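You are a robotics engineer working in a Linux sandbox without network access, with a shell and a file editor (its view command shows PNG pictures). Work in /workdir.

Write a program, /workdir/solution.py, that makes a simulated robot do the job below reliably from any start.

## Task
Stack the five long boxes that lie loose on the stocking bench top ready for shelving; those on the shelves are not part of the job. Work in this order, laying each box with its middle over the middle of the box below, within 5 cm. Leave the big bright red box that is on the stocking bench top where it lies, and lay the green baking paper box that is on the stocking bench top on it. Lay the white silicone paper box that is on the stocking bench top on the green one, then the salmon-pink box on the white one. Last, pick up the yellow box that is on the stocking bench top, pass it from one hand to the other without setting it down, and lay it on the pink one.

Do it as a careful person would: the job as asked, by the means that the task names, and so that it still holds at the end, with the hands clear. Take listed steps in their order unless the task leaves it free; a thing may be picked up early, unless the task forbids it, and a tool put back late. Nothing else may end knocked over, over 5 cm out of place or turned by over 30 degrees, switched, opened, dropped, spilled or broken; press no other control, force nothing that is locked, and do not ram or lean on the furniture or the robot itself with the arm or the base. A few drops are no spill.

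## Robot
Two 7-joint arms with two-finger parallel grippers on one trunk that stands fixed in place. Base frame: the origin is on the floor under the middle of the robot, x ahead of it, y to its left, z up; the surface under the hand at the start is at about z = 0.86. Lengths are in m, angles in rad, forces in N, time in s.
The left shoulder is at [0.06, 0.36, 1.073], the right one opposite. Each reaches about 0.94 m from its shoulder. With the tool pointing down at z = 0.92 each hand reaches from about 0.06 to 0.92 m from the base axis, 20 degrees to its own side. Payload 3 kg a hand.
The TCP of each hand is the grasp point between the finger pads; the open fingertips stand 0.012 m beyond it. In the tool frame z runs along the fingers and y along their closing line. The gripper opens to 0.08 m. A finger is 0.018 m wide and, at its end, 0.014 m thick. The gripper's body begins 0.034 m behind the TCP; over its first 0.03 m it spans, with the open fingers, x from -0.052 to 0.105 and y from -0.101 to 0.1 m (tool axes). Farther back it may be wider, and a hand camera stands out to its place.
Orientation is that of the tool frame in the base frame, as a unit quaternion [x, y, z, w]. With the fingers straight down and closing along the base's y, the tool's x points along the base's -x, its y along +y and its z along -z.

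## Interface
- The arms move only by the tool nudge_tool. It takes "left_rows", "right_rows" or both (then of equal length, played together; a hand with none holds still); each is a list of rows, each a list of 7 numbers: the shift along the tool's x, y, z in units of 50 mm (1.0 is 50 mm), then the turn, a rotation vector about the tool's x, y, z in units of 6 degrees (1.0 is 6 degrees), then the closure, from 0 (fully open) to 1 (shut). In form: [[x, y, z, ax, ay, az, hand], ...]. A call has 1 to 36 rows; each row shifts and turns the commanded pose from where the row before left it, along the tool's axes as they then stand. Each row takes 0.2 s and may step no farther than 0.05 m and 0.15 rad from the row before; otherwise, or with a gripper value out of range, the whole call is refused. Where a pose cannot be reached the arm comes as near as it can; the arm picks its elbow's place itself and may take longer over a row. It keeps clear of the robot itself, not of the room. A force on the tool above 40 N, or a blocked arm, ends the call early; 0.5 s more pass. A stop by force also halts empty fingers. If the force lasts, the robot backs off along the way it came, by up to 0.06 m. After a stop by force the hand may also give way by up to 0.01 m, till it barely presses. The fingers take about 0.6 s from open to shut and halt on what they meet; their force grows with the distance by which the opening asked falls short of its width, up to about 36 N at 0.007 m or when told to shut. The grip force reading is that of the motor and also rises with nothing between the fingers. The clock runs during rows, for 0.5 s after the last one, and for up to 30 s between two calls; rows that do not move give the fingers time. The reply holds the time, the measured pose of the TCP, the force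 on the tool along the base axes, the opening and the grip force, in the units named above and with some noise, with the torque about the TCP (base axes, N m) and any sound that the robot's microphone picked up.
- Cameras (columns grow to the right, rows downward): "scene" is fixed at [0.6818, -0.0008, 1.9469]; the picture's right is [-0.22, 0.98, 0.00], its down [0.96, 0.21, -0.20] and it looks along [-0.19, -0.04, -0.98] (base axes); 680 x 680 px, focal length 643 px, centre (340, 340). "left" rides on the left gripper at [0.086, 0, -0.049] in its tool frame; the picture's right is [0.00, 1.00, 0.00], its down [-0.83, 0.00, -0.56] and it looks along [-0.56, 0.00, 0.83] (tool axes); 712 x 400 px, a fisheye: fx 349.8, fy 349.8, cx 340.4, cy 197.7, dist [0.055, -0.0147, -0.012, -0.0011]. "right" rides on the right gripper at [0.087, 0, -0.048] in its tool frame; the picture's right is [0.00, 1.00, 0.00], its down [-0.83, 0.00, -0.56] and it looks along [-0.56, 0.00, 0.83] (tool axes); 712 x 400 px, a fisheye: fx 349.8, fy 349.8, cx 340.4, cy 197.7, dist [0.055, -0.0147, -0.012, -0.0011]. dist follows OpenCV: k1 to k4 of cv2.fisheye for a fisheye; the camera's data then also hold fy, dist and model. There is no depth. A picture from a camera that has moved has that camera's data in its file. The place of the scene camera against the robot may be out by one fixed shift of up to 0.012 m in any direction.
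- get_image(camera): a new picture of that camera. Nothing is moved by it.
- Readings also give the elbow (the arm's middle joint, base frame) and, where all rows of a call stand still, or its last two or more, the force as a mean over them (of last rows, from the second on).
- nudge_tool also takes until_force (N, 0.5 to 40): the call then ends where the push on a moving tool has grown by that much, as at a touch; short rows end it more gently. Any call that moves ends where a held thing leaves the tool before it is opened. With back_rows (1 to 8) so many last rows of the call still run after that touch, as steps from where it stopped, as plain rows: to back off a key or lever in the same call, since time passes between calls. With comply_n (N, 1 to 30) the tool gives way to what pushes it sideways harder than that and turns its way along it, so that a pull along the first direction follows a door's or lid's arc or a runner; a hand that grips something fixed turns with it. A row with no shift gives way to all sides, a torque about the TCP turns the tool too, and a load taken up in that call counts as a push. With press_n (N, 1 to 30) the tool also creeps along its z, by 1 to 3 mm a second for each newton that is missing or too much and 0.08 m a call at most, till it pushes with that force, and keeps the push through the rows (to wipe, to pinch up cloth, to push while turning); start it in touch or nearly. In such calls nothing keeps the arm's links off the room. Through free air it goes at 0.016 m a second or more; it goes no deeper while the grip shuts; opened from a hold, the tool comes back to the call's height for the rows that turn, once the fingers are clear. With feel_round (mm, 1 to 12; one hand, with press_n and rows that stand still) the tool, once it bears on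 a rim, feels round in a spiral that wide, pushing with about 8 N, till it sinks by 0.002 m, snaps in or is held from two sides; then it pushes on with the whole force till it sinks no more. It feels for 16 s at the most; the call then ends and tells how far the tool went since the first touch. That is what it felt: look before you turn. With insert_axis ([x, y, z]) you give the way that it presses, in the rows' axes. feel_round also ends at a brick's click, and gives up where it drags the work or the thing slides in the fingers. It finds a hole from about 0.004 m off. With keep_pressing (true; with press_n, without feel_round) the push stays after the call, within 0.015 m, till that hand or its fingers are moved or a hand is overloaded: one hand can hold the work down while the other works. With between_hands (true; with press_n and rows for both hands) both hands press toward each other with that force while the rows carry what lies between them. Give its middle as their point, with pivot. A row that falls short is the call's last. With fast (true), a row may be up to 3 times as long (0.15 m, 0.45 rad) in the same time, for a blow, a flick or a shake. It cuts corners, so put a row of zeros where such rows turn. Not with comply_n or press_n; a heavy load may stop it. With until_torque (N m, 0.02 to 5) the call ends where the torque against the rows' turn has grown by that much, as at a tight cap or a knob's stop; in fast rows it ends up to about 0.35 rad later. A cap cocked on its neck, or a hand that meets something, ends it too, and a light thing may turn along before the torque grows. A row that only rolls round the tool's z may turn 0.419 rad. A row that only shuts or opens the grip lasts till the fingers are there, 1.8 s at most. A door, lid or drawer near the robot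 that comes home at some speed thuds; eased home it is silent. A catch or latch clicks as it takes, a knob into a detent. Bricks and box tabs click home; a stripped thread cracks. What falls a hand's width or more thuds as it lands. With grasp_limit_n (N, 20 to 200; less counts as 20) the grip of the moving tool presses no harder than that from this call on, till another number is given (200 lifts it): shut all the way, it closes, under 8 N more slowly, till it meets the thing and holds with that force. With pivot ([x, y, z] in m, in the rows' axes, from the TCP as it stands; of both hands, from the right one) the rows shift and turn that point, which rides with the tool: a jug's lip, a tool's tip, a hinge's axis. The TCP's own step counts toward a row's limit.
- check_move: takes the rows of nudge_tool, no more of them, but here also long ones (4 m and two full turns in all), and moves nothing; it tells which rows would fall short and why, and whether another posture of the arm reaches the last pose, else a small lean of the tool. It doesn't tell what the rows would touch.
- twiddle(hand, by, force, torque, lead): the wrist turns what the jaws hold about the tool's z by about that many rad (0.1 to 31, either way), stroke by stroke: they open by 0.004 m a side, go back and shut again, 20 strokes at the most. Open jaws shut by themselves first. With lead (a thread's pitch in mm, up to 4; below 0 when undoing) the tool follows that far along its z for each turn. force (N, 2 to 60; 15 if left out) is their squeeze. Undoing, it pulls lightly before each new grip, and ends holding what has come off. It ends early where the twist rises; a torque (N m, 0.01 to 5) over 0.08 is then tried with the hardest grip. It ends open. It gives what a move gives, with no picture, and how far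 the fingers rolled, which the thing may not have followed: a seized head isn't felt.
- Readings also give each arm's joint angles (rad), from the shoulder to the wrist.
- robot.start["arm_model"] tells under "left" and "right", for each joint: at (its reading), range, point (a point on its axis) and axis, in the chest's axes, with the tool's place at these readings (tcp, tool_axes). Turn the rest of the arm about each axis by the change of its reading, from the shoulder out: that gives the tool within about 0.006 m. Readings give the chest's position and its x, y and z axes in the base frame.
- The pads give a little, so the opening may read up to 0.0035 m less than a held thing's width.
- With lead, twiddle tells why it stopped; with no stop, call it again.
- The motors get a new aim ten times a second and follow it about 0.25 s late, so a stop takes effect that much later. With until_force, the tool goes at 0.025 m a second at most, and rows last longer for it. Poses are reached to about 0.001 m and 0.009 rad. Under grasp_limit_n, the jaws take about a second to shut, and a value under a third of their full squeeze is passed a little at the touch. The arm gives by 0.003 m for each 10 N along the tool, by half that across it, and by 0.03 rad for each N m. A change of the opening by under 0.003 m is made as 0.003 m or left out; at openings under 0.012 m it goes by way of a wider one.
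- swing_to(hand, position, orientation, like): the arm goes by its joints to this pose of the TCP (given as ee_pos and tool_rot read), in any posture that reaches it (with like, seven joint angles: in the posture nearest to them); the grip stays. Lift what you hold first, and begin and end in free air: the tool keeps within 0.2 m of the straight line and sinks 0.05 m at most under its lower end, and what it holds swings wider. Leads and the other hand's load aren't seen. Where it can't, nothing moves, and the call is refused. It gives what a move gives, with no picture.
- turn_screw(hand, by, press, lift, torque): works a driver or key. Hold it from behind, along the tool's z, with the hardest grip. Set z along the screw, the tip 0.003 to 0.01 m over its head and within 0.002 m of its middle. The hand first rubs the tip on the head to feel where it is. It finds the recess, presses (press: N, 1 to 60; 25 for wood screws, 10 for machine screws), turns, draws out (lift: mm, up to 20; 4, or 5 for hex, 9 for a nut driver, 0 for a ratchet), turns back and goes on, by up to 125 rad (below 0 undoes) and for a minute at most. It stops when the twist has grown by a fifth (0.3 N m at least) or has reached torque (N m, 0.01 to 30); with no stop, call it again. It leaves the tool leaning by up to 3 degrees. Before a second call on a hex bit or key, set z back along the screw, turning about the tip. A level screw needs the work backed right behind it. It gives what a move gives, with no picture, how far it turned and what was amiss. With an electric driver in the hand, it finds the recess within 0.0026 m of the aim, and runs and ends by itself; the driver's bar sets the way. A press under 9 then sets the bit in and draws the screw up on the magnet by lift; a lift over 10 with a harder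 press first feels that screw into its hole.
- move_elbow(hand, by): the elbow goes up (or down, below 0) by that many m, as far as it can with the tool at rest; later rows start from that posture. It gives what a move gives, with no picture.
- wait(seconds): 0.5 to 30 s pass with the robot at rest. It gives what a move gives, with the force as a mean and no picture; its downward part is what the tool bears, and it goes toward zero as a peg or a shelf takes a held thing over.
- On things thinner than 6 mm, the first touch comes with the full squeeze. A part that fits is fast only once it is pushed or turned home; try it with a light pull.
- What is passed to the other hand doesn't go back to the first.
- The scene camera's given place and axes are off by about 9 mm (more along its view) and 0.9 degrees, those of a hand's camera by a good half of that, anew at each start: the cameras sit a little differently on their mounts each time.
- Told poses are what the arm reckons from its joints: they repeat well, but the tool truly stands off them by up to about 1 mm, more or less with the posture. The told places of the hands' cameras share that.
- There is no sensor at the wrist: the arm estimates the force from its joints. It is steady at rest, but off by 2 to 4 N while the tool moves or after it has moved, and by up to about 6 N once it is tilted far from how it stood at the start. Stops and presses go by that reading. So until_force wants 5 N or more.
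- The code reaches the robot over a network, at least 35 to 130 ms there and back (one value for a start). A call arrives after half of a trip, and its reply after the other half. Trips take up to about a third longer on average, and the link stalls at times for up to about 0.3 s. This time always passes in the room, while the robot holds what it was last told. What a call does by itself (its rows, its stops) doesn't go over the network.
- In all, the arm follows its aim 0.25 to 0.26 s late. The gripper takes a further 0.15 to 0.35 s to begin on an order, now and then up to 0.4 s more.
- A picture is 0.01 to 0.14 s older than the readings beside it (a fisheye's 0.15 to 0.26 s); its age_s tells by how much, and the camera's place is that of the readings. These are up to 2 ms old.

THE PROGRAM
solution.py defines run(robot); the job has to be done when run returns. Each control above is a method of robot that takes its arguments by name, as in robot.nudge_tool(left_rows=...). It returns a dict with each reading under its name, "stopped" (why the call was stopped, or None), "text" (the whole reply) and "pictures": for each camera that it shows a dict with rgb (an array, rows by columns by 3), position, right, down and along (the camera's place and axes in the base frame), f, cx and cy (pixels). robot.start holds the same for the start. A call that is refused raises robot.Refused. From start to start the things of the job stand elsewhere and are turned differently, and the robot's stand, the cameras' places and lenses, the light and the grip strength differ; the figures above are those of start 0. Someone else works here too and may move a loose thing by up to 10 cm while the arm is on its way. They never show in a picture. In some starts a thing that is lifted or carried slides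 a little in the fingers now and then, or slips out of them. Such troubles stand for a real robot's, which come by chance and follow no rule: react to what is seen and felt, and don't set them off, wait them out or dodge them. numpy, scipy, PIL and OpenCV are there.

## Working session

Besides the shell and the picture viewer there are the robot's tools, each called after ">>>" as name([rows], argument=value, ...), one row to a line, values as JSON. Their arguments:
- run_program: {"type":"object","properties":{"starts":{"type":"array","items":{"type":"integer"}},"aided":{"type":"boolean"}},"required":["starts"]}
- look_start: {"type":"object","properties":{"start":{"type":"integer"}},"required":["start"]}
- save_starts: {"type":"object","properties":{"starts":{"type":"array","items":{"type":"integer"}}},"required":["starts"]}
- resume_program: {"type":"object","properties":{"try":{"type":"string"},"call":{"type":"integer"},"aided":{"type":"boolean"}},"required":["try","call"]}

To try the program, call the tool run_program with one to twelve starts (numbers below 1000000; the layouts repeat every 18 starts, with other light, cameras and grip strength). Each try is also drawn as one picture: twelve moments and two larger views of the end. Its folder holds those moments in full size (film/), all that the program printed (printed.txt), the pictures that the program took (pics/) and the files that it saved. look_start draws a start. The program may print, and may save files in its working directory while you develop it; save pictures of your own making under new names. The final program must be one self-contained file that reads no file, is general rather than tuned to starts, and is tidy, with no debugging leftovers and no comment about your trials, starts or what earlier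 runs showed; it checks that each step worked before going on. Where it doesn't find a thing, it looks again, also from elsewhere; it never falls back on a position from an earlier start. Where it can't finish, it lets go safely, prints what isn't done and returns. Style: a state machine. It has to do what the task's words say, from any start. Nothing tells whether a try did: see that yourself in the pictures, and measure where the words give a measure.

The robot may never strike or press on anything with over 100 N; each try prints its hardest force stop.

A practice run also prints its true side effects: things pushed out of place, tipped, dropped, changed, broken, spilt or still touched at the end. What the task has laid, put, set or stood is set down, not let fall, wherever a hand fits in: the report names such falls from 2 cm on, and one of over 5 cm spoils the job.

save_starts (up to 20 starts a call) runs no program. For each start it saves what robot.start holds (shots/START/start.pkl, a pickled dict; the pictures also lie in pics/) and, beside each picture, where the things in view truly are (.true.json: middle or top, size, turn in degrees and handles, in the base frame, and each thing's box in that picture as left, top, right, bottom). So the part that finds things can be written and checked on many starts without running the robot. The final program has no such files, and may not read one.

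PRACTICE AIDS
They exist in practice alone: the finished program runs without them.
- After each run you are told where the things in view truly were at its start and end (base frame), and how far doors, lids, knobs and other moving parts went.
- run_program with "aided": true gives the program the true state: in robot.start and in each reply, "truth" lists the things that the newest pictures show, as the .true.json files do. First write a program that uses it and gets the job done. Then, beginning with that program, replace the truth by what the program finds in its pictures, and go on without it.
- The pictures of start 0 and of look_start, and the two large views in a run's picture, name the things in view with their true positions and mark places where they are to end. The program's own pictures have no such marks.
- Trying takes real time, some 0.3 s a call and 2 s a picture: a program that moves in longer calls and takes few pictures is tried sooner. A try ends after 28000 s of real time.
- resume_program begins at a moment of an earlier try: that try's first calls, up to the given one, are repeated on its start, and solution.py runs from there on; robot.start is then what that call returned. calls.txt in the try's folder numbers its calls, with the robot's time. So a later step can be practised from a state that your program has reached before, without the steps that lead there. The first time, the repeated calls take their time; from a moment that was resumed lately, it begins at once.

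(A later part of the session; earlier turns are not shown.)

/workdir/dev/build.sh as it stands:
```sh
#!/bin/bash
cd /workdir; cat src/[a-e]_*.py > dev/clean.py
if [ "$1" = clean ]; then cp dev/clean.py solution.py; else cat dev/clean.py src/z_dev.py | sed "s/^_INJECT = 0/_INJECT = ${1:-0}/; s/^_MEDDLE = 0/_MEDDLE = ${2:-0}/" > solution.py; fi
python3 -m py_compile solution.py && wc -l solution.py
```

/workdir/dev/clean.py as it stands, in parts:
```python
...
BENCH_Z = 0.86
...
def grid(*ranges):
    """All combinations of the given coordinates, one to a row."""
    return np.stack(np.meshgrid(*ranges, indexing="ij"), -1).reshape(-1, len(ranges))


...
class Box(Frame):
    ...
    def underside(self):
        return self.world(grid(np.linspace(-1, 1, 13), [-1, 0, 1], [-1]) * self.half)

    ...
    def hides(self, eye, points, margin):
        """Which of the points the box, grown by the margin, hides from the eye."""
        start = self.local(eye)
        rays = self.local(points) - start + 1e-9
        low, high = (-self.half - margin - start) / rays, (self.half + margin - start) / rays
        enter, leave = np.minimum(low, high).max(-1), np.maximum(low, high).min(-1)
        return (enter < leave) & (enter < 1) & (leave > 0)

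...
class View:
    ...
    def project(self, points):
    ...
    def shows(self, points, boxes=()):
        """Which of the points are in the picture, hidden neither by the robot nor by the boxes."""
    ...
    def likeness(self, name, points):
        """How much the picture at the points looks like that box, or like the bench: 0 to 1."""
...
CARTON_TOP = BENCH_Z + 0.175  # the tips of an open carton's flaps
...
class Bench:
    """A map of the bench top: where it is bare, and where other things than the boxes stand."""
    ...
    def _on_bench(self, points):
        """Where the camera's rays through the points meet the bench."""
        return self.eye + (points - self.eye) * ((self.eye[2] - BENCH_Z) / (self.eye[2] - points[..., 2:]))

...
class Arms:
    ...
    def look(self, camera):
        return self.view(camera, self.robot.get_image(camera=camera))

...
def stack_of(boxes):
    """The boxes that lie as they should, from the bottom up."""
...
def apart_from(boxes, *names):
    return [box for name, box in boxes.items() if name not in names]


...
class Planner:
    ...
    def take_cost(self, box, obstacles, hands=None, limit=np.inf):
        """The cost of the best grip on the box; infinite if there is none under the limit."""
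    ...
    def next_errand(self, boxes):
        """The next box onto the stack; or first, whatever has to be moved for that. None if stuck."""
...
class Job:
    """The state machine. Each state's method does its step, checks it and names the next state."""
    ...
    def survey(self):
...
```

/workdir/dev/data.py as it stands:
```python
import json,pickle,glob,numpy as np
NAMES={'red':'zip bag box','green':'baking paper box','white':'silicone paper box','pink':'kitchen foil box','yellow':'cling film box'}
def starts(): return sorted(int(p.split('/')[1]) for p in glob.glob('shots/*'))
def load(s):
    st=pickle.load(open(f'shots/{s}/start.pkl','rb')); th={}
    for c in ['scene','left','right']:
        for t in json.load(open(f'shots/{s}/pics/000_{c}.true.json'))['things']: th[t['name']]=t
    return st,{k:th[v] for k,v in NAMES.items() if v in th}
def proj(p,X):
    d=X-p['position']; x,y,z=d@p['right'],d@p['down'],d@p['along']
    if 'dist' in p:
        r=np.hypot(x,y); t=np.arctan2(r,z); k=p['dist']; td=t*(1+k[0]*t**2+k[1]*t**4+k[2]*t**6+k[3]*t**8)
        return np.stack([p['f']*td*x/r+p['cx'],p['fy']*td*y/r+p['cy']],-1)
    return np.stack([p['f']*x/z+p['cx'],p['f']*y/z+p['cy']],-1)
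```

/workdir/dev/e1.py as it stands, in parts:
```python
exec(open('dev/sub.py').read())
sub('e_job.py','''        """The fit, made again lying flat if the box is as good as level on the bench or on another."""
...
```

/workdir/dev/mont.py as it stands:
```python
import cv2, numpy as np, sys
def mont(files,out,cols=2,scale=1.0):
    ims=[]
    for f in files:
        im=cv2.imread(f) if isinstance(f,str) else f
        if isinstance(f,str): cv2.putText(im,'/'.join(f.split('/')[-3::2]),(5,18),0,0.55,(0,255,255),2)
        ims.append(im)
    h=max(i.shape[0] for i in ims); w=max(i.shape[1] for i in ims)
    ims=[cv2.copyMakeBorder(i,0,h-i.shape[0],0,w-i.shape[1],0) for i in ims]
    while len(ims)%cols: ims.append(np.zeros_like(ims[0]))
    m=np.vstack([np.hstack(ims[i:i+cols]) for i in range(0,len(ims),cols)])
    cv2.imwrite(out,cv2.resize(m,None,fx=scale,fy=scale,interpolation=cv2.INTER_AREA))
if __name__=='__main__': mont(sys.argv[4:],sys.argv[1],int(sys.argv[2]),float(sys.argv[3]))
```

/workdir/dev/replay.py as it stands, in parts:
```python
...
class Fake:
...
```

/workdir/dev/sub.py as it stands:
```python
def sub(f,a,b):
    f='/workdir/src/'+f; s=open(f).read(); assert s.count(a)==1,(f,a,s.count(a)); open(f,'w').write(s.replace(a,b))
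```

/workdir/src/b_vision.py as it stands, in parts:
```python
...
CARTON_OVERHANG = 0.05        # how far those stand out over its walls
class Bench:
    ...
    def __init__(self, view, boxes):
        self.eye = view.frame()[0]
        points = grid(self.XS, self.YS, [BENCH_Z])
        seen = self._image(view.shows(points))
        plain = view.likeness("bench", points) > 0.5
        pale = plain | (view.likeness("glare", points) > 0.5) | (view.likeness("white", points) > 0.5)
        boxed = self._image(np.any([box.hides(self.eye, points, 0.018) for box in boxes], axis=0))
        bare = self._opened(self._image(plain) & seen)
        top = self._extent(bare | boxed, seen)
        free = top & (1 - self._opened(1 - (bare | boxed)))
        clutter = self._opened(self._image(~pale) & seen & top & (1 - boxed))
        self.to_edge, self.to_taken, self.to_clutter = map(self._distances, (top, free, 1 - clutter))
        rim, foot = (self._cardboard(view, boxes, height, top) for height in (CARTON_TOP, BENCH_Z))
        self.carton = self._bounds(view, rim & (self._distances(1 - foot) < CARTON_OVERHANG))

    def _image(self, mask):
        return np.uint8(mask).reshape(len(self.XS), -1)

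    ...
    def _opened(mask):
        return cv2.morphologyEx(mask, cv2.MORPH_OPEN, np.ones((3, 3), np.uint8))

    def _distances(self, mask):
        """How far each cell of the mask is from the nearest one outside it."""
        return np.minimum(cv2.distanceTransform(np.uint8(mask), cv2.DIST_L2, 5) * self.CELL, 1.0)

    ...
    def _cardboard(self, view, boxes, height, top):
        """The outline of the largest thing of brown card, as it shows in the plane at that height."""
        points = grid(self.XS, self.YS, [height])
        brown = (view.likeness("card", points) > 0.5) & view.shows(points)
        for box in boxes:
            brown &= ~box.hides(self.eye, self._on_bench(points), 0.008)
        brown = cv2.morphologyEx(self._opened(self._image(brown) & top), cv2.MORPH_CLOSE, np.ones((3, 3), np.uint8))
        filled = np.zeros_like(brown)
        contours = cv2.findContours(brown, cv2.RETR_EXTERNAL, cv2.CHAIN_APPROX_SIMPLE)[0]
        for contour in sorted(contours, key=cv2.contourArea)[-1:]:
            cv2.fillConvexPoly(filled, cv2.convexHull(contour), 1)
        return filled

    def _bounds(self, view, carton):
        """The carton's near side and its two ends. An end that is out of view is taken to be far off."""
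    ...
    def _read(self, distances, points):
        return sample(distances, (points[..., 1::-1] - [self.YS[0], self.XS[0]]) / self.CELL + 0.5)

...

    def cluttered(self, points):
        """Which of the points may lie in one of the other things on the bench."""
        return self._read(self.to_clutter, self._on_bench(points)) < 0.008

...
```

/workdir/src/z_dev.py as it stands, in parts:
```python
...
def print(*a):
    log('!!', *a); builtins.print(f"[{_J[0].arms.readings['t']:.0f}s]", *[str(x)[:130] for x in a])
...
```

```bash
cd /workdir; cat dev/replay.py; cat dev/t_plan.py; cat src/z_dev.py
```

```text
"""Replay a try's calls into the current code, up to a call; keeps the job and all views."""
import sys,glob,json,pickle; sys.path.insert(0,'/workdir/dev')
from mont import mont
from data import NAMES
exec(open('/workdir/dev/clean.py').read())
class Halt(BaseException): pass
def folder(n): return glob.glob(f'/workdir/runs/{int(n):03d}_*' if isinstance(n,int) else f'/workdir/runs/{int(n.split(":")[0]):03d}_start{n.split(":")[1]}')[0]
def pic(f):
    p=json.load(open(f[:-4]+'.json')); p={k:(np.array(v) if k in('position','right','down','along') else v) for k,v in p.items()}
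    p['rgb']=cv2.imread(f)[...,::-1].copy(); p['file']=f; return p
def load_calls(n):
    d=folder(n); calls=pickle.load(open(d+'/calls.pkl','rb'))
    files=sorted((f for f in glob.glob(d+'/pics/*.png')),key=lambda f:int(f.split('/')[-1].split('_')[0]))
    first=[f for f in files if '/000_' in f]; rest=[f for f in files if '/000_' not in f]
    calls[0][2]['pictures']={f.split('_')[-1][:-4]:pic(f) for f in first}
    for k,kw,r in calls:
        if k=='get_image' and rest: f=rest.pop(0); assert kw['camera'] in f; r['file']=f
    return calls
class Fake:
    class Refused(Exception): pass
    def __init__(s,n,upto): s.calls=load_calls(n); s.start=s.calls[0][2]; s.i=0; s.upto=upto; s.truth={}; s.note(s.start)
    def note(s,r):
        for t in r.get('truth') or []:
            for n,m in NAMES.items():
                if t['name']==m: s.truth[n]=t
    def __getattr__(s,k):
        def f(**kw):
            s.i+=1
            if s.i>s.upto or s.i>=len(s.calls): raise Halt('limit')
            kk,kkw,r=s.calls[s.i]
            if kk!=k or set(kw)!=set(kkw) or kw.get('camera')!=kkw.get('camera'): raise Halt(f'mismatch at {s.i}: {k} {kk}')
            if 'file' in r: r['pictures']={kw['camera']:pic(r['file'])}
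            s.note(r); return r
        return f
def replay(n,upto):
    fake=Fake(n,upto); job=Job(fake); job.views={}; look=job.arms.look
    def spy(c):
        v=look(c); job.views[fake.i]=v; return v
    job.arms.look=spy; job.fake=fake
    try: job.run()
    except Halt as h: print('halt:',h)
    return job
def tbox(calls,i,n):
    for k,kw,r in calls[i::-1]:
        for t in r.get('truth') or []:
            if t['name']==NAMES[n]: return Box(np.array(t['centre']),turn(t['yaw']*DEG*UP),n),t['tilt']
def job_at(calls,i,like=None):
    """The job as it stood when call i (a picture) was made, and that view."""
    job=Job(type('R',(),{'start':calls[0][2]})); r=calls[i][2]
    job.arms.readings=next(c[2] for c in calls[i::-1] if 't' in c[2]); st=r.get('state')
    if st:
        job.boxes={n:Box(c,a,n) for n,(c,a) in st['boxes'].items()}; job.hand=st['hand']; job.held=st['held'] and Box(*st['held'])
        for n,(e,b) in st['cams'].items(): job.arms.cameras[n].error=e; job.arms.cameras[n].bench=b
    elif like: job.arms.cameras=like.arms.cameras
    cam=calls[i][1]['camera']
    return job,job.arms.view(cam,{'pictures':{cam:pic(r['file'])}})
def draw(view,fits=(),boxes=(),mask=False):
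    im=np.ascontiguousarray(view.lens['rgb'][...,::-1]).copy()
    if mask:
        P=grid(np.arange(0,1.3,.01),np.arange(-1,1,.01),[0.9]); s=view.shows(P)
        for u in view.project(P[~s]): cv2.circle(im,tuple(np.int32(np.clip(u,-9,9999)).tolist()),1,(255,0,0),-1)
    for b in boxes:
        for u in edge_points(view,b,())[1]: cv2.circle(im,tuple(np.int32((u-.5)*16).tolist()),20,(255,255,0),-1,shift=4)
    for f in fits:
        for o in f.outlines:
            if o.view is view:
                for u in view.project(f.box.world(o.sought)): cv2.circle(im,tuple(np.int32((u-.5)*16).tolist()),16,(0,255,255),-1,shift=4)
                for u,m in zip(o.pixels,o.misfit(f.box)): cv2.circle(im,tuple(np.int32((u-.5)*16).tolist()),20,(255,0,255) if abs(m)<2.2 else (0,0,0),-1,shift=4)
    return im
def sb(b): return f"{b.name}({b.centre[0]:.3f},{b.centre[1]:.3f},{b.centre[2]:.3f},{b.yaw/DEG:.1f},{b.slope/DEG:.1f})"
def sf(f): return f and f"{sb(f.box)} sides{f.sides} ends{f.ends} sup{f.support:.2f}"
if __name__=='__main__':
    calls=load_calls(sys.argv[1]); fs=[calls[int(i)][2]['file'] for i in sys.argv[2:]]; mont(fs,'/workdir/dev/a.png',2 if len(fs)>1 else 1,1.0)
import sys,time; sys.path.insert(0,'dev')
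from data import *; from mont import mont
exec(open('dev/clean.py').read())
def tbox(n,t): return Box.flat(n,t['centre'],t['yaw']*DEG,t['foot_top_z'][0])
class R:
    def __init__(s,st): s.start=st
class FakeBench:
    def __init__(s,p): s.x,s.y=p
    def inland(s,P): return np.maximum(0,np.minimum(P[...,0]-(s.x-0.353),P[...,1]-(s.y-0.827)))
    def room(s,P): return np.minimum(s.inland(P),np.maximum(0,np.minimum(s.x+0.15-P[...,0],s.y+0.15-P[...,1])))
    def cluttered(s,P): return P[...,0]>s.x+0.14
    def off_carton(s,P): return np.max([s.x+0.117-P[:,0],s.y-0.025-0.18-P[:,1],P[:,1]-s.y-0.15,P[:,2]-CARTON_TOP],axis=0).min()
if __name__=='__main__':
  for s in range(18):
    st,th=load(s); boxes={n:tbox(n,t) for n,t in th.items()}; pl=Planner(FakeBench(boxes['pink'].centre[:2])); out=''; t0=time.time()
    for i in range(9):
        if len(stack_of(boxes))==5: break
        e=pl.next_errand(boxes)
        if not e: out+=' STUCK'; break
        g=e.grip
        if isinstance(g,Press): out+=f" {e.name[0]}{e.hand[0].upper()}pull{np.round(e.goal.centre-boxes[e.name].centre,2)[:2]}c{e.cost:.1f}"; boxes[e.name]=e.goal; continue
        out+=f" {e.name[0]}{e.hand[0].upper()}"+('' if e.stacking else f">({e.goal.centre[0]:.2f},{e.goal.centre[1]:.2f},{e.goal.yaw/DEG:.0f})")+(f"@({e.meeting.centre[0]:.2f},{e.meeting.centre[1]:.2f})" if e.meeting else f"[{g.offset},{g.depth},{g.opening:.3f},{g.tilt/DEG:.0f},{g.lean/DEG:.0f}]" if g.cost>0.01 else '')+f"c{e.cost:.1f}"
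        boxes[e.name]=e.goal
    print(s,out,f'{time.time()-t0:.1f}s')


# ---- development wrapper
import builtins, pickle, time as _time, traceback
_LOG = open('log.txt', 'w')
_N = {'red':'zip bag box','green':'baking paper box','white':'silicone paper box','pink':'kitchen foil box','yellow':'cling film box'}
def log(*a): builtins.print(*a, file=_LOG, flush=True)
_J = []
_INJECT = 0
_MEDDLE = 0
def print(*a):
    log('!!', *a); builtins.print(f"[{_J[0].arms.readings['t']:.0f}s]", *[str(x)[:130] for x in a])
class _Spy:
    def __init__(s, robot):
        s._r = robot; s.start = robot.start; s.Refused = robot.Refused; s.calls = []; s.truth = {}; s.note('start', {}, robot.start)
        s.rng = np.random.default_rng(int(np.asarray(robot.start['pictures']['scene']['rgb']).sum())); s.budget = _INJECT; s.state = ''
    def note(s, k, kw, r):
        s.calls.append((k, kw, {a: b for a, b in r.items() if a != 'pictures'}))
        for t in r.get('truth') or []:
            for n, m in _N.items():
                if t['name'] == m:
                    o = s.truth.get(n); j = _J[0] if _J else None
                    if o and np.linalg.norm(np.subtract(o['centre'], t['centre'])) > 0.004 and j and n in j.boxes and np.linalg.norm(j.boxes[n].centre - t['centre']) > 0.008:
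                        log(f"   MOVED {n} call {len(s.calls)-1} t {r.get('t')} {o['centre']} {o['yaw']} -> {t['centre']} {t['yaw']} tilt {t['tilt']} L {r.get('left_ee_pos')} R {r.get('right_ee_pos')}")
                    s.truth[n] = t
        if r.get('stopped'):
            h = 'left' if 'left_rows' in kw else 'right'
            log(f"   stop call {len(s.calls)-1} {r['stopped'][:90]} at {r[h+'_ee_pos']} F {r[h+'_contact_force']}")
    def __getattr__(s, k):
        def f(**kw):
            j = _J[0] if _J else None; key = j and j.held and j.hand + '_rows'; hit = False
            if k == 'nudge_tool' and s.budget and key in kw and 'until_force' not in kw and len(kw[key]) >= 7 and kw[key][0][6] == 1:
                rows = kw[key]; side = sum(np.hypot(r[0], r[1]) for r in rows) * 0.05
                if side > 0.1 and s.rng.random() < {'lay': 0.6, 'aim': 0.1}.get(s.state, 0) * {'yellow': 1.6, 'pink': 0.5}.get(j.held.name, 0.2):
                    n = int(s.rng.integers(1, len(rows) - 4)); s.budget -= 1; hit = True
                    kw = {**kw, key: rows[:n] + [[*r[:6], 0.0] for r in rows[n:n + 3]]}
            r = getattr(s._r, k)(**kw)
            if hit: r['stopped'] = f'injected in row {n} of {len(rows)}'
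            if k == 'get_image' and j: r['state'] = dict(at=s.state, hand=j.hand, held=j.held and (j.held.centre, j.held.axes, j.held.name), boxes={n: (b.centre, b.axes) for n, b in j.boxes.items()}, cams={n: (c.error.copy(), c.bench) for n, c in j.arms.cameras.items()})
            s.note(k, kw, r)
            if hit: log('   FELL', j.held.name, {a: b for a, b in (s.truth.get(j.held.name) or {}).items() if a in ('centre', 'yaw', 'tilt')})
            return r
        return f
def _err(spy, b):
    t = spy.truth.get(b.name)
    s = f"{b.name[0]}({b.centre[0]:.3f},{b.centre[1]:.3f},{b.centre[2]:.3f},{b.yaw/DEG:.0f},{b.slope/DEG:.1f})"
    if t:
        e = (b.centre - t['centre']) @ b.axes * 1000
        s += f"e[{e[0]:.0f},{e[1]:.0f},{e[2]:.0f},{wrap(b.yaw/DEG-t['yaw'],180):.1f},t{t['tilt']}]"
    return s
def _meddle(job, spy):
    import copy
    rng = spy.rng; twin = Job.__new__(Job)
    twin.__dict__.update({k: v for k, v in job.__dict__.items() if not callable(v)})
    twin.boxes = dict(job.boxes); twin.untouched = set(); twin.planner = copy.copy(job.planner); twin.planner.taker = None; twin.planner.failed = []
    stack = stack_of(job.boxes); loose = [n for n, b in job.boxes.items() if b not in stack]
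    u = rng.random()
    name = 'red' if len(stack) == 1 and u < 0.5 else job.errand.name if u < 0.8 else str(rng.choice(loose))
    box = job.boxes[name]; obstacles = apart_from(job.boxes, name); errand = None
    for _ in range(400):
        a, d = rng.uniform(0, 6.283), rng.uniform(0.02, 0.10)
        goal = Box.flat(name, box.centre[:2] + d * np.array([np.cos(a), np.sin(a)]), box.yaw + rng.uniform(-20, 20) * DEG * (rng.random() < 0.6))
        if twin.planner.bench.room(goal.underside()).min() > 0.005 and min(o.beside(goal.underside()).min() for o in obstacles) > 0.025:
            errand = twin.planner.carry(box, goal, obstacles, HANDS)
            if errand and abs(wrap(errand.goal.yaw - box.yaw)) < 1 and errand.cost < 4: break
            errand = None
    if not errand: return False
    keep = dict(job.arms.aims); width = {h: FULL_OPENING * (1 - job.arms.closure[h]) for h in HANDS}
    twin.errand, twin.hand = errand, errand.hand
    try:
        if twin.sight() is State.GRASP and twin.grasp() is State.LAY: twin.lay()
    except Setback as e:
        log('   meddling fell short', e); twin.recover(); twin.survey()
    twin.park(*HANDS)
    for h in HANDS:
        twin.arms.set_opening(h, width[h]); twin.travel(h, keep[h])
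    b = twin.boxes.get(name, goal)
    log(f'   MOVED by meddling before {spy.state}: {name} by {np.round(b.centre - box.centre, 3)[:2]} {wrap(b.yaw - box.yaw, np.pi) / DEG:.0f} deg, call {len(spy.calls) - 1}')
    return True
def run(robot):
    meddles = [_MEDDLE]
    spy = _Spy(robot); job = Job(spy); _J.append(job)
    def wrap_state(n):
        f = getattr(job, n)
        def g(*a):
            spy.state = n
            if meddles[0] and n in ('sight', 'grasp') and not job.survey_due and spy.rng.random() < 0.35: meddles[0] -= _meddle(job, spy)
            c = _time.process_time(); r = f(*a); e = job.errand
            s = f"{n:9s} t{job.arms.readings['t']:.0f} call{len(spy.calls)-1} cpu{_time.process_time()-c:.1f} "
            if n == 'survey': s += ' '.join(_err(spy, b) for b in job.boxes.values()) + ' cam ' + str({k: np.round(c.error*[1e3,1e3,1e3,57,57,57],1).tolist() for k, c in job.arms.cameras.items()})
            elif n == 'plan' and r is State.SIGHT and isinstance(e.grip, Press): s += f"{e.name} {e.hand} pull c{e.cost:.1f} press{e.grip.way},{e.grip.offset},{e.grip.tilt/DEG:.0f} by {np.round(e.goal.centre-job.boxes[e.name].centre,2)}"
            elif n == 'plan' and r is State.SIGHT: s += f"{e.name} {e.hand} {'stack' if e.stacking else 'aside'} c{e.cost:.1f} grip{np.round([e.grip.way,e.grip.offset,e.grip.depth,e.grip.opening,e.grip.tilt/DEG,e.grip.lean/DEG],3).tolist()} goal {np.round(e.goal.centre,3)} {e.goal.yaw/DEG:.0f} meet {e.meeting and np.round(e.meeting.centre,2)}"
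            elif job.held: s += 'held ' + _err(spy, job.held_box()) + f" F{job.arms.readings[job.hand+'_grasp_force']} q{job.arms.readings[job.hand+'_joint angles']}"
            elif e and e.name in job.boxes: s += _err(spy, job.boxes[e.name])
            log(s); return r
        setattr(job, n, g)
    for n in 'survey plan sight pull grasp pass_over aim lay verify recover'.split(): wrap_state(n)
    try: job.run()
    except Exception: log(traceback.format_exc()); raise
    finally: pickle.dump(spy.calls, open('calls.pkl', 'wb'))
```

View /workdir/runs/034_start308/pics/004_scene.png

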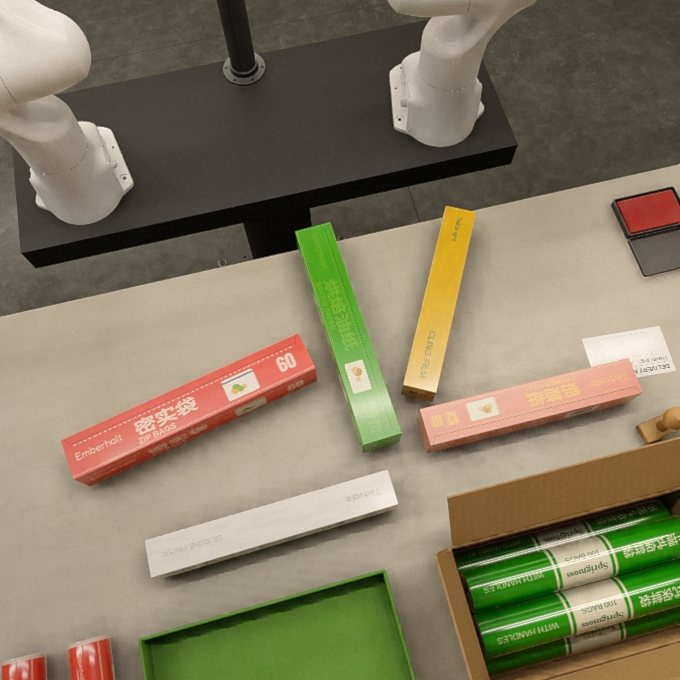

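```bash
cd /workdir; cat > dev/t_carton.py <<'EOF'
import sys; sys.path.insert(0,'dev')
from replay import *
import io,contextlib
def surveyed(n):
    fake=Fake(n,12); job=Job(fake); views=[]; look=job.arms.look
    def spy(c):
        v=look(c); views.append((c,v)); return v
    job.arms.look=spy
    job.survey(); job.scene=views[0][1]; job.views=views
    return job
if __name__=='__main__':
  for n in sys.argv[1:]:
    try: job=surveyed(n)
    except Halt as h: print(n,'halt',h); continue
    p=job.boxes['pink']; b=job.planner.bench
    near,r,l=b.carton
    ob=apart_from(job.boxes,'pink')
    print(n,'layout',int(n.split(':')[1])%18,'pink',np.round(p.centre[:2],3),'near-px %.3f right %.3f left %.3f'%(near-p.centre[0],r-p.centre[1],l-p.centre[1]),'cost now %.1f alone %.1f'%(job.planner.take_cost(p,ob),job.planner.take_cost(p,[])),flush=True)
EOF
python3 dev/t_carton.py $(for s in $(seq 300 311); do echo 34:$s; done) 31:230 32:254 30:200
```

```text
34:300 layout 12 pink [0.656 0.083] near-px 0.119 right -0.218 left 0.477 cost now 0.0 alone 0.0
34:301 layout 13 pink [0.754 0.231] near-px 0.116 right -0.211 left 0.134 cost now 0.2 alone 0.1
34:302 layout 14 pink [0.804 0.134] near-px 0.116 right -0.214 left 0.126 cost now 0.8 alone 0.7
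34:303 layout 15 pink [0.706 0.132] near-px 0.119 right -0.212 left 0.163 cost now 0.0 alone 0.0
34:304 layout 16 pink [0.655 0.232] near-px 0.115 right -0.217 left 0.473 cost now 0.3 alone 0.3
34:305 layout 17 pink [0.655 0.231] near-px 0.115 right -0.211 left 0.409 cost now 0.5 alone 0.5
34:306 layout 0 pink [0.755 0.229] near-px 0.115 right -0.234 left 0.466 cost now 0.2 alone 0.2
34:307 layout 1 pink [0.705 0.181] near-px 0.120 right -0.211 left 0.489 cost now 0.2 alone 0.0
34:308 layout 2 pink [0.706 0.281] near-px 0.084 right -0.186 left 0.464 cost now inf alone inf
34:309 layout 3 pink [0.756 0.181] near-px 0.114 right -0.211 left 0.474 cost now 0.3 alone 0.3
34:310 layout 4 pink [0.708 0.083] near-px 0.092 right -0.213 left 0.167 cost now inf alone inf
34:311 layout 5 pink [0.707 0.082] near-px 0.118 right -0.177 left 0.438 cost now 0.0 alone 0.0
31:230 layout 14 pink [0.807 0.133] near-px 0.118 right -0.218 left 0.162 cost now 0.6 alone 0.4
32:254 layout 2 pink [0.705 0.28 ] near-px 0.115 right -0.215 left 0.470 cost now 0.1 alone 0.1
30:200 layout 2 pink [0.706 0.279] near-px 0.119 right -0.214 left 0.166 cost now 0.0 alone 0.0
```

```bash
cd /workdir; cat > dev/t_carton2.py <<'EOF'
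import sys; sys.path.insert(0,'dev')
from t_carton import *
ims=[]
for n in sys.argv[1:]:
    job=surveyed(n); v=job.scene; b=job.planner.bench
    P=grid(Bench.XS,Bench.YS,[CARTON_TOP]); brown=(v.likeness('card',P)>0.5)&v.shows(P)
    keep=brown.copy()
    for box in job.boxes.values(): keep&=~box.hides(b.eye,b._on_bench(P),0.008)
    im=cv2.resize(np.ascontiguousarray(v.lens['rgb'][...,::-1]),None,fx=2,fy=2)
    for u,k in zip(v.project(P[brown]),keep[brown]): cv2.circle(im,tuple(np.int32(u*2).tolist()),1,(255,0,0) if k else (0,255,255),-1)
    near,r,l=b.carton
    u=v.project(np.array([[near,r,CARTON_TOP],[near,min(l,0.6),CARTON_TOP]])); cv2.line(im,*[tuple(np.int32(x*2).tolist()) for x in u],(0,0,255),1)
    ims.append(im[600:1200,700:1360])
cv2.imwrite('dev/a.png',np.hstack(ims))
EOF
python3 dev/t_carton2.py 34:308 34:310
```

```text
(no output)
```

View /workdir/dev/a.png

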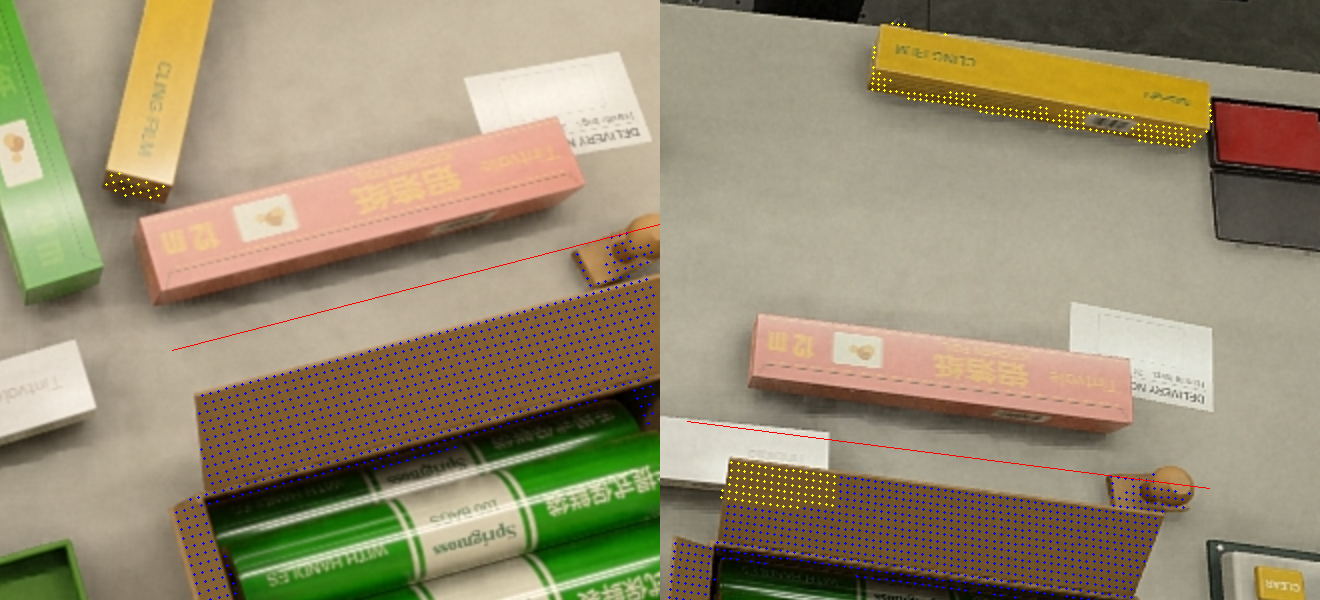

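```bash
cd /workdir; cat dev/sub.py; python3 - <<'EOF'
exec(open('dev/sub.py').read())
sub('b_vision.py','''        clutter = self._opened(self._image(~pale) & seen & top & (1 - boxed))
        self.to_edge, self.to_taken, self.to_clutter = map(self._distances, (top, free, 1 - clutter))
        rim, foot = (self._cardboard(view, boxes, height, top) for height in (CARTON_TOP, BENCH_Z))
        self.carton = self._bounds(view, rim & (self._distances(1 - foot) < CARTON_OVERHANG))
''','''        clutter, paper = (self._opened(self._image(mask) & seen & top & (1 - boxed)) for mask in (~pale, pale & ~plain))
        self.to_edge, self.to_taken = self._distances(top), self._distances(free)
        self.to_clutter, self.to_paper = self._distances(1 - clutter), self._distances(1 - paper)
        rim, foot = (self._cardboard(view, boxes, height, top) for height in (CARTON_TOP, BENCH_Z))
        self.carton = self._bounds(view, rim & (self._distances(1 - foot) < CARTON_OVERHANG))
''')
sub('b_vision.py','''        """The outline of the largest thing of brown card, as it shows in the plane at that height."""''','''        """The largest thing of brown card, as it shows in the plane at that height."""''')
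sub('b_vision.py','''        for contour in sorted(contours, key=cv2.contourArea)[-1:]:
            cv2.fillConvexPoly(filled, cv2.convexHull(contour), 1)
        return filled
''','''        return cv2.drawContours(filled, sorted(contours, key=cv2.contourArea)[-1:], -1, 1, cv2.FILLED)
''')
EOF
grep -n "_cardboard\|_bounds" -A12 src/b_vision.py | sed -n 1,70p; ls runs | cut -d_ -f1 | sort | uniq -c | tr '\n' ' '
```

```text
def sub(f,a,b):
    f='/workdir/src/'+f; s=open(f).read(); assert s.count(a)==1,(f,a,s.count(a)); open(f,'w').write(s.replace(a,b))
352:        rim, foot = (self._cardboard(view, boxes, height, top) for height in (CARTON_TOP, BENCH_Z))
353:        self.carton = self._bounds(view, rim & (self._distances(1 - foot) < CARTON_OVERHANG))
354-
355-    def _image(self, mask):
356-        return np.uint8(mask).reshape(len(self.XS), -1)
357-
358-    @staticmethod
359-    def _opened(mask):
360-        return cv2.morphologyEx(mask, cv2.MORPH_OPEN, np.ones((3, 3), np.uint8))
361-
362-    def _distances(self, mask):
363-        """How far each cell of the mask is from the nearest one outside it."""
364-        return np.minimum(cv2.distanceTransform(np.uint8(mask), cv2.DIST_L2, 5) * self.CELL, 1.0)
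365-
--
375:    def _cardboard(self, view, boxes, height, top):
376-        """The largest thing of brown card, as it shows in the plane at that height."""
377-        points = grid(self.XS, self.YS, [height])
378-        brown = (view.likeness("card", points) > 0.5) & view.shows(points)
379-        for box in boxes:
380-            brown &= ~box.hides(self.eye, self._on_bench(points), 0.008)
381-        brown = cv2.morphologyEx(self._opened(self._image(brown) & top), cv2.MORPH_CLOSE, np.ones((3, 3), np.uint8))
382-        filled = np.zeros_like(brown)
383-        contours = cv2.findContours(brown, cv2.RETR_EXTERNAL, cv2.CHAIN_APPROX_SIMPLE)[0]
384-        return cv2.drawContours(filled, sorted(contours, key=cv2.contourArea)[-1:], -1, 1, cv2.FILLED)
385-
386:    def _bounds(self, view, carton):
387-        """The carton's near side and its two ends. An end that is out of view is taken to be far off."""
388-        rows, columns = np.nonzero(carton)
389-        if not len(rows):
390-            return self.XS[-1], 0.0, 0.0
391-        near, ends = self.XS[rows.min()], self.YS[[columns.min(), columns.max()]]
392-        past_ends = np.array([[near + 0.015, y, CARTON_TOP] for y in ends + [-0.025, 0.025]])
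393-        return near, *(ends + ~view.shows(past_ends) * [-0.15, 0.35])
394-
395-    def _on_bench(self, points):
396-        """Where the camera's rays through the points meet the bench."""
397-        return self.eye + (points - self.eye) * ((self.eye[2] - BENCH_Z) / (self.eye[2] - points[..., 2:]))
398-
      1 002       1 003       3 004       1 007       1 008       1 009       1 010       6 011      12 012       1 013       6 014       6 015       1 016       1 017       1 018       1 019       1 020       1 021       1 022       1 023       1 024       1 025       1 026      12 027      12 028       6 029      12 030      12 031      12 032       8 033      12 034 
```

```bash
cd /workdir; python3 - <<'EOF'
exec(open('dev/sub.py').read())
sub('b_vision.py','''        """The largest thing of brown card, as it shows in the plane at that height."""''','''        """The outline of the largest thing of brown card, as it shows in the plane at that height.

        Anything narrow that juts out in front of it is another thing of the same colour.
        """''')
sub('b_vision.py','''        return cv2.drawContours(filled, sorted(contours, key=cv2.contourArea)[-1:], -1, 1, cv2.FILLED)
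''','''        if contours:
            cv2.drawContours(filled, [max(contours, key=cv2.contourArea)], -1, 1, cv2.FILLED)
            widths = filled.sum(1)
            filled[:np.argmax(widths > 0.4 * widths.max())] = 0
            cv2.fillConvexPoly(filled, cv2.convexHull(cv2.findNonZero(filled)), 1)
        return filled
''')
sub('b_vision.py','''    def cluttered(self, points):
''','''    def may_lie_on_paper(self, box):
        """Whether a sheet comes so near the box that it may run on under it."""
        return self._read(self.to_paper, box.underside()).min() < 0.04

    def cluttered(self, points):
''')
EOF
dev/build.sh; cat > dev/t_carton3.py <<'EOF'
import sys; sys.path.insert(0,'dev')
from t_carton import *
def whole(job):
    boxes=dict(job.boxes); pl=job.planner; out=''
    for i in range(9):
        if len(stack_of(boxes))==5: break
        e=pl.next_errand(boxes)
        if not e: out+=' STUCK'; break
        g=e.grip
        if isinstance(g,Press): out+=f" {e.name[0]}{e.hand[0].upper()}PULL{np.round(e.goal.centre-boxes[e.name].centre,2)[:2]}"
        else: out+=f" {e.name[0]}{e.hand[0].upper()}{'' if e.stacking else '>'}{e.cost:.1f}"
        boxes[e.name]=e.goal
    return out
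for n in sys.argv[1:]:
    try: job=surveyed(n)
    except (Halt,FileNotFoundError) as h: print(n,'halt',h); continue
    p=job.boxes['pink']; b=job.planner.bench; near,r,l=b.carton
    pap=' '.join(f"{k[0]}{b._read(b.to_paper,x.underside()).min()*1000:.0f}" for k,x in job.boxes.items())
    print(f"{n:7s} L{int(n.split(':')[1])%18:2d} near {near-p.centre[0]:.3f} r {r-p.centre[1]:.3f} l {l-p.centre[1]:.3f} paper {pap:28s}",whole(job),flush=True)
EOF
L=$(ls -d runs/02[7-9]* runs/03* | sed -E 's#runs/0*([0-9]+)_start([0-9]+)#\1:\2#'); echo $L | wc -w
(echo $L | tr ' ' '\n' | awk 'NR%2==0' | xargs python3 dev/t_carton3.py > dev/c1.txt 2>&1 &) ; echo $L | tr ' ' '\n' | awk 'NR%2==1' | xargs python3 dev/t_carton3.py > dev/c2.txt 2>&1; sleep 15; cat dev/c1.txt dev/c2.txt | sort -k2,3 | cut -c1-150
```

```text
1822 solution.py
86
27:36   L 0 near 0.118 r -0.215 l 0.125 paper r426 g369 y90 p20 w330        wR>6.3 gR0.1 wR1.0 pL>0.3 pR0.7 yL3.4
28:54   L 0 near 0.118 r -0.209 l 0.471 paper r426 g364 y86 p34 w334        wR>5.8 gR0.1 wR1.3 pL>0.4 pR0.3 yL3.4
29:72   L 0 near 0.114 r -0.215 l 0.435 paper r425 g362 y85 p33 w333        wR>5.7 gR0.1 wR1.4 pL>0.9 pR0.3 yL3.4
27:37   L 1 near 0.120 r -0.216 l 0.499 paper r494 g433 y163 p23 w415       gR1.1 wR0.6 pL>0.5 pR0.7 yL4.2
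29:73   L 1 near 0.119 r -0.218 l 0.447 paper r466 g432 y162 p19 w330       gR1.2 wR0.7 pL>0.4 pR0.5 yL4.2
28:56   L 2 near 0.119 r -0.220 l 0.470 paper r429 g328 y206 p29 w378       gR3.2 wR0.8 pL1.5 yL4.0
29:74   L 2 near 0.119 r -0.220 l 0.490 paper r428 g328 y205 p20 w376       gR3.2 wR0.8 pL1.5 yL4.0
28:57   L 3 near 0.115 r -0.215 l 0.165 paper r306 g429 y167 p23 w350       wR>3.4 gR0.3 wR1.3 pL>0.2 pR0.0 yL3.4
28:58   L 4 near 0.118 r -0.213 l 0.122 paper r516 g442 y177 p30 w253       gR0.1 wR1.8 pR0.6 yL3.3
28:59   L 5 near 0.120 r -0.213 l 0.162 paper r319 g412 y194 p23 w326       gR0.9 wR0.6 pR1.1 yL3.7
27:42   L 6 near 0.118 r -0.217 l 0.158 paper r320 g387 y124 p20 w395       gR0.1 wR0.8 pR3.5 yL3.3
28:61   L 7 near 0.119 r -0.214 l 0.161 paper r318 g417 y168 p24 w433       wR>3.5 gR0.7 wR0.6 pR0.2 yL4.2
28:62   L 8 near 0.118 r -0.220 l 0.495 paper r325 g326 y182 p20 w383       gR0.2 wR2.7 pL1.0 yL3.6
27:27   L 9 near 0.118 r -0.218 l 0.397 paper r357 g490 y155 p21 w385       gR1.5 wR0.4 pR4.2 yL3.3
28:45   L 9 near 0.121 r -0.219 l 0.156 paper r358 g491 y154 p22 w383       gR1.5 wR0.4 pR4.4 yL3.3
29:81   L 9 near 0.118 r -0.213 l 0.402 paper r355 g489 y150 p20 w384       gR1.5 wR0.4 pR4.2 yL3.3
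27:28   L10 near 0.115 r -0.215 l 0.475 paper r312 g360 y24 p22 w404        gR1.3 wR0.5 pL0.2 yL3.7
27:29   L11 near 0.120 r -0.214 l 0.406 paper r316 g388 y98 p22 w320        gL0.1 wR0.5 pL0.0 yR3.3
29:83   L11 near 0.115 r -0.214 l 0.421 paper r317 g387 y98 p28 w322        gR0.1 wL0.4 pL0.2 yL3.3
27:30   L12 near 0.119 r -0.216 l 0.504 paper r315 g426 y20 p19 w423        gR1.3 wR0.7 pR0.0 yL3.7
27:31   L13 near 0.115 r -0.213 l 0.157 paper r318 g509 y67 p22 w426        gR1.4 wR0.7 pL1.6 yL3.3
28:67   L13 near 0.116 r -0.211 l 0.474 paper r315 g507 y68 p22 w422        gR1.4 wR0.7 pL1.4 yL3.3
27:32   L14 near 0.117 r -0.215 l 0.165 paper r417 g399 y33 p21 w490        gR0.1 wR2.6 pL>0.8 pR0.3 yL3.3
29:86   L14 near 0.119 r -0.232 l 0.118 paper r392 g375 y20 p24 w468        gR0.1 wR2.4 pL>0.7 pR0.3 yL3.3
27:33   L15 near 0.119 r -0.217 l 0.443 paper r458 g425 y121 p23 w321       wR>4.1 gR0.1 wR1.3 pR1.8 yL3.3
28:69   L15 near 0.114 r -0.217 l 0.463 paper r458 g427 y124 p18 w321       wR>4.1 gR0.1 wR1.3 pR2.1 yL3.3
27:34   L16 near 0.115 r -0.216 l 0.474 paper r325 g327 y132 p32 w477       gR1.6 wR1.2 pL0.3 yL3.6
28:70   L16 near 0.119 r -0.216 l 0.474 paper r321 g324 y131 p29 w473       gR1.6 wR1.2 pL0.1 yL3.6
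27:35   L17 near 0.121 r -0.216 l 0.479 paper r431 g398 y94 p22 w410        gR0.3 wR1.5 pL3.0 yL3.5
28:71   L17 near 0.119 r -0.212 l 0.408 paper r429 g394 y93 p24 w404        gR0.3 wR0.9 pL3.0 yL3.5
30:198  L 0 near 0.119 r -0.215 l 0.160 paper r426 g365 y87 p18 w330        wR>6.4 gR0.1 wR1.4 pL>0.4 pR0.3 yL3.4
32:252  L 0 near 0.118 r -0.215 l 0.465 paper r426 g364 y89 p20 w331        wR>6.3 gR0.1 wR1.3 pL>0.4 pR0.3 yL3.4
34:306  L 0 near 0.120 r -0.234 l 0.466 paper r426 g367 y86 p23 w332        wR>5.6 gR0.1 wR1.0 pL>0.3 pR0.3 yL3.4
30:199  L 1 near 0.119 r -0.216 l 0.134 paper r497 g434 y163 p19 w415       gR1.1 wR0.7 pL>0.5 pR0.7 yL4.2
32:253  L 1 near 0.115 r -0.217 l 0.498 paper r495 g433 y162 p22 w415       gR1.2 wR0.6 pL>0.4 pR0.6 yL4.2
34:307  L 1 near 0.120 r -0.211 l 0.489 paper r495 g432 y163 p22 w416       gR1.1 wR0.7 pL>0.5 pR0.7 yL4.2
30:200  L 2 near 0.119 r -0.214 l 0.166 paper r431 g328 y209 p19 w378       gR3.2 wR1.1 pL1.5 yL4.0
32:254  L 2 near 0.115 r -0.215 l 0.470 paper r430 g328 y206 p32 w379       gR3.2 wR0.8 pL1.6 yL4.0
33:272  L 2 near 0.119 r -0.215 l 0.165 paper r434 g333 y212 p19 w381       gR3.2 wR1.1 pL1.5 yL4.0
34:308  L 2 near 0.114 r -0.186 l 0.459 paper r429 g328 y208 p39 w379       gR3.2 wR0.8 pL2.1 yL4.0
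30:201  L 3 near 0.119 r -0.230 l 0.420 paper r307 g436 y172 p24 w350       wR>3.5 gR0.3 wR1.3 pL>0.0 pR0.0 yL3.4
32:255  L 3 near 0.119 r -0.215 l 0.405 paper r307 g430 y166 p23 w350       wR>3.6 gR0.3 wR1.4 pL>0.0 pR0.0 yL3.4
34:309  L 3 near 0.114 r -0.211 l 0.474 paper r305 g433 y167 p33 w351       wR>3.5 gR0.3 wR1.3 pL>0.3 pR0.0 yL3.4
30:202  L 4 near 0.119 r -0.215 l 0.165 paper r515 g441 y178 p23 w247       gR0.1 wR1.8 pR0.6 yL3.3
32:256  L 4 near 0.119 r -0.211 l 0.494 paper r517 g448 y207 p19 w249       gR0.1 wR1.9 pR0.6 yL3.3
33:274  L 4 near 0.117 r -0.218 l 0.467 paper r511 g440 y176 p20 w243       gR0.1 wR1.9 pR0.6 yL3.3
34:310  L 4 near 0.117 r -0.213 l 0.167 paper r518 g442 y177 p41 w259       gR0.1 wR1.5 pR1.0 yL3.3
30:203  L 5 near 0.119 r -0.218 l 0.127 paper r319 g412 y194 p24 w326       gR1.0 wR0.3 pR1.1 yL3.7
32:257  L 5 near 0.114 r -0.213 l 0.397 paper r318 g412 y194 p18 w325       gR1.0 wR0.6 pR1.2 yL3.7
33:275  L 5 near 0.119 r -0.217 l 0.163 paper r320 g413 y195 p18 w326       gR1.0 wR0.6 pR1.1 yL3.7
34:311  L 5 near 0.118 r -0.177 l 0.438 paper r318 g411 y193 p35 w328       gR1.0 wR0.3 pR1.1 yL3.7
30:204  L 6 near 0.118 r -0.213 l 0.127 paper r319 g383 y119 p30 w396       gR0.1 wR0.5 pR3.5 yL3.6
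32:258  L 6 near 0.119 r -0.217 l 0.158 paper r319 g384 y121 p19 w394       gR0.1 wR0.7 pR3.5 yL3.3
30:205  L 7 near 0.118 r -0.218 l 0.492 paper r318 g416 y169 p20 w432       wR>3.5 gR0.7 wR0.6 pR0.2 yL4.2
32:259  L 7 near 0.118 r -0.218 l 0.457 paper r319 g416 y170 p20 w432       wR>3.5 gR0.7 wR0.6 pR0.2 yL4.2
30:206  L 8 near 0.119 r -0.214 l 0.506 paper r326 g329 y184 p19 w384       gL0.2 wR2.7 pL1.1 yL3.6
32:260  L 8 near 0.118 r -0.215 l 0.475 paper r325 g330 y183 p20 w384       gL0.2 wR2.6 pL1.0 yL3.6
33:278  L 8 near 0.119 r -0.215 l 0.160 paper r324 g330 y185 p19 w383       gL0.2 wR2.8 pL1.0 yL3.6
30:207  L 9 near 0.122 r -0.219 l 0.156 paper r356 g489 y154 p21 w384       gR1.5 wR0.4 pR4.2 yL3.3
32:261  L 9 near 0.122 r -0.218 l 0.432 paper r358 g491 y154 p21 w387       gR1.5 wR0.4 pR4.1 yL3.3
30:208  L10 near 0.120 r -0.213 l 0.167 paper r315 g362 y24 p18 w405        gL1.3 wR0.5 pL0.0 yR3.7
32:262  L10 near 0.118 r -0.205 l 0.125 paper r318 g366 y27 p19 w409        gR1.3 wR0.5 pL0.0 yR3.7
33:280  L10 near 0.116 r -0.225 l 0.470 paper r314 g361 y24 p22 w404        gR1.3 wR0.5 pL0.1 yR3.7
30:209  L11 near 0.120 r -0.219 l 0.161 paper r316 g388 y98 p23 w321        gR0.1 wL0.5 pL0.0 yL3.3
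32:263  L11 near 0.115 r -0.215 l 0.485 paper r316 g387 y97 p18 w319        gR0.1 wL0.4 pL0.2 yR3.3
33:281  L11 near 0.120 r -0.190 l 0.455 paper r319 g391 y98 p23 w320        gR0.1 wR0.7 pL0.0 yR3.3
31:210  L12 near 0.120 r -0.218 l 0.162 paper r319 g430 y21 p23 w428        gR1.3 wR0.8 pR0.0 yL3.6
31:228  L12 near 0.119 r -0.217 l 0.473 paper r315 g425 y19 p24 w423        gR1.3 wR0.7 pR0.0 yL3.6
34:300  L12 near 0.119 r -0.218 l 0.477 paper r318 g427 y19 p19 w425        gR1.3 wR0.7 pR0.0 yL3.7
31:211  L13 near 0.115 r -0.212 l 0.153 paper r315 g506 y67 p23 w421        gR1.4 wR0.7 pL1.5 yL3.3
31:229  L13 near 0.119 r -0.217 l 0.133 paper r320 g510 y67 p18 w426        gR1.4 wR0.8 pL1.4 yL3.3
34:301  L13 near 0.116 r -0.211 l 0.134 paper r314 g505 y67 p22 w421        gR1.4 wR0.7 pL1.4 yL3.3
31:212  L14 near 0.119 r -0.212 l 0.433 paper r392 g373 y21 p28 w469        gR0.1 wR2.3 pL>0.7 pR0.3 yL3.3
31:230  L14 near 0.118 r -0.218 l 0.162 paper r392 g375 y24 p20 w468        gR0.1 wR2.6 pL>0.8 pR0.3 yL3.3
33:284  L14 near 0.115 r -0.217 l 0.168 paper r393 g373 y19 p22 w469        gR0.1 wR2.4 pL>0.7 pR0.3 yL3.3
34:302  L14 near 0.116 r -0.214 l 0.126 paper r390 g371 y19 p35 w470        gR0.1 wR2.2 pL>0.9 pR0.3 yL3.3
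31:213  L15 near 0.115 r -0.217 l 0.473 paper r458 g429 y121 p26 w322       wR>3.7 gR0.1 wR0.8 pR1.9 yL3.3
31:231  L15 near 0.118 r -0.217 l 0.158 paper r462 g429 y124 p20 w325       wR>3.7 gR0.1 wR0.8 pR1.9 yL3.3
34:303  L15 near 0.119 r -0.212 l 0.163 paper r462 g429 y124 p19 w325       wR>3.8 gR0.1 wR0.8 pR1.9 yL3.3
31:214  L16 near 0.115 r -0.215 l 0.160 paper r321 g322 y129 p18 w471       gR1.6 wR1.2 pL0.3 yL3.6
31:232  L16 near 0.115 r -0.210 l 0.515 paper r320 g321 y129 p32 w473       gR1.6 wR1.2 pL0.2 yL3.6
34:304  L16 near 0.115 r -0.217 l 0.473 paper r320 g321 y131 p23 w471       gR1.7 wR1.2 pL0.4 yL3.6
31:215  L17 near 0.115 r -0.216 l 0.159 paper r426 g391 y93 p23 w405        gR0.3 wR0.9 pL3.2 yL3.5
31:233  L17 near 0.115 r -0.216 l 0.474 paper r426 g392 y93 p27 w405        gR0.3 wR0.9 pL3.2 yL3.5
33:287  L17 near 0.116 r -0.192 l 0.458 paper r431 g397 y94 p22 w409        gR0.3 wR2.0 pL3.0 yL3.5
34:305  L17 near 0.115 r -0.211 l 0.409 paper r431 g397 y94 p33 w412        gR0.3 wR0.9 pL3.5 yL3.5
```

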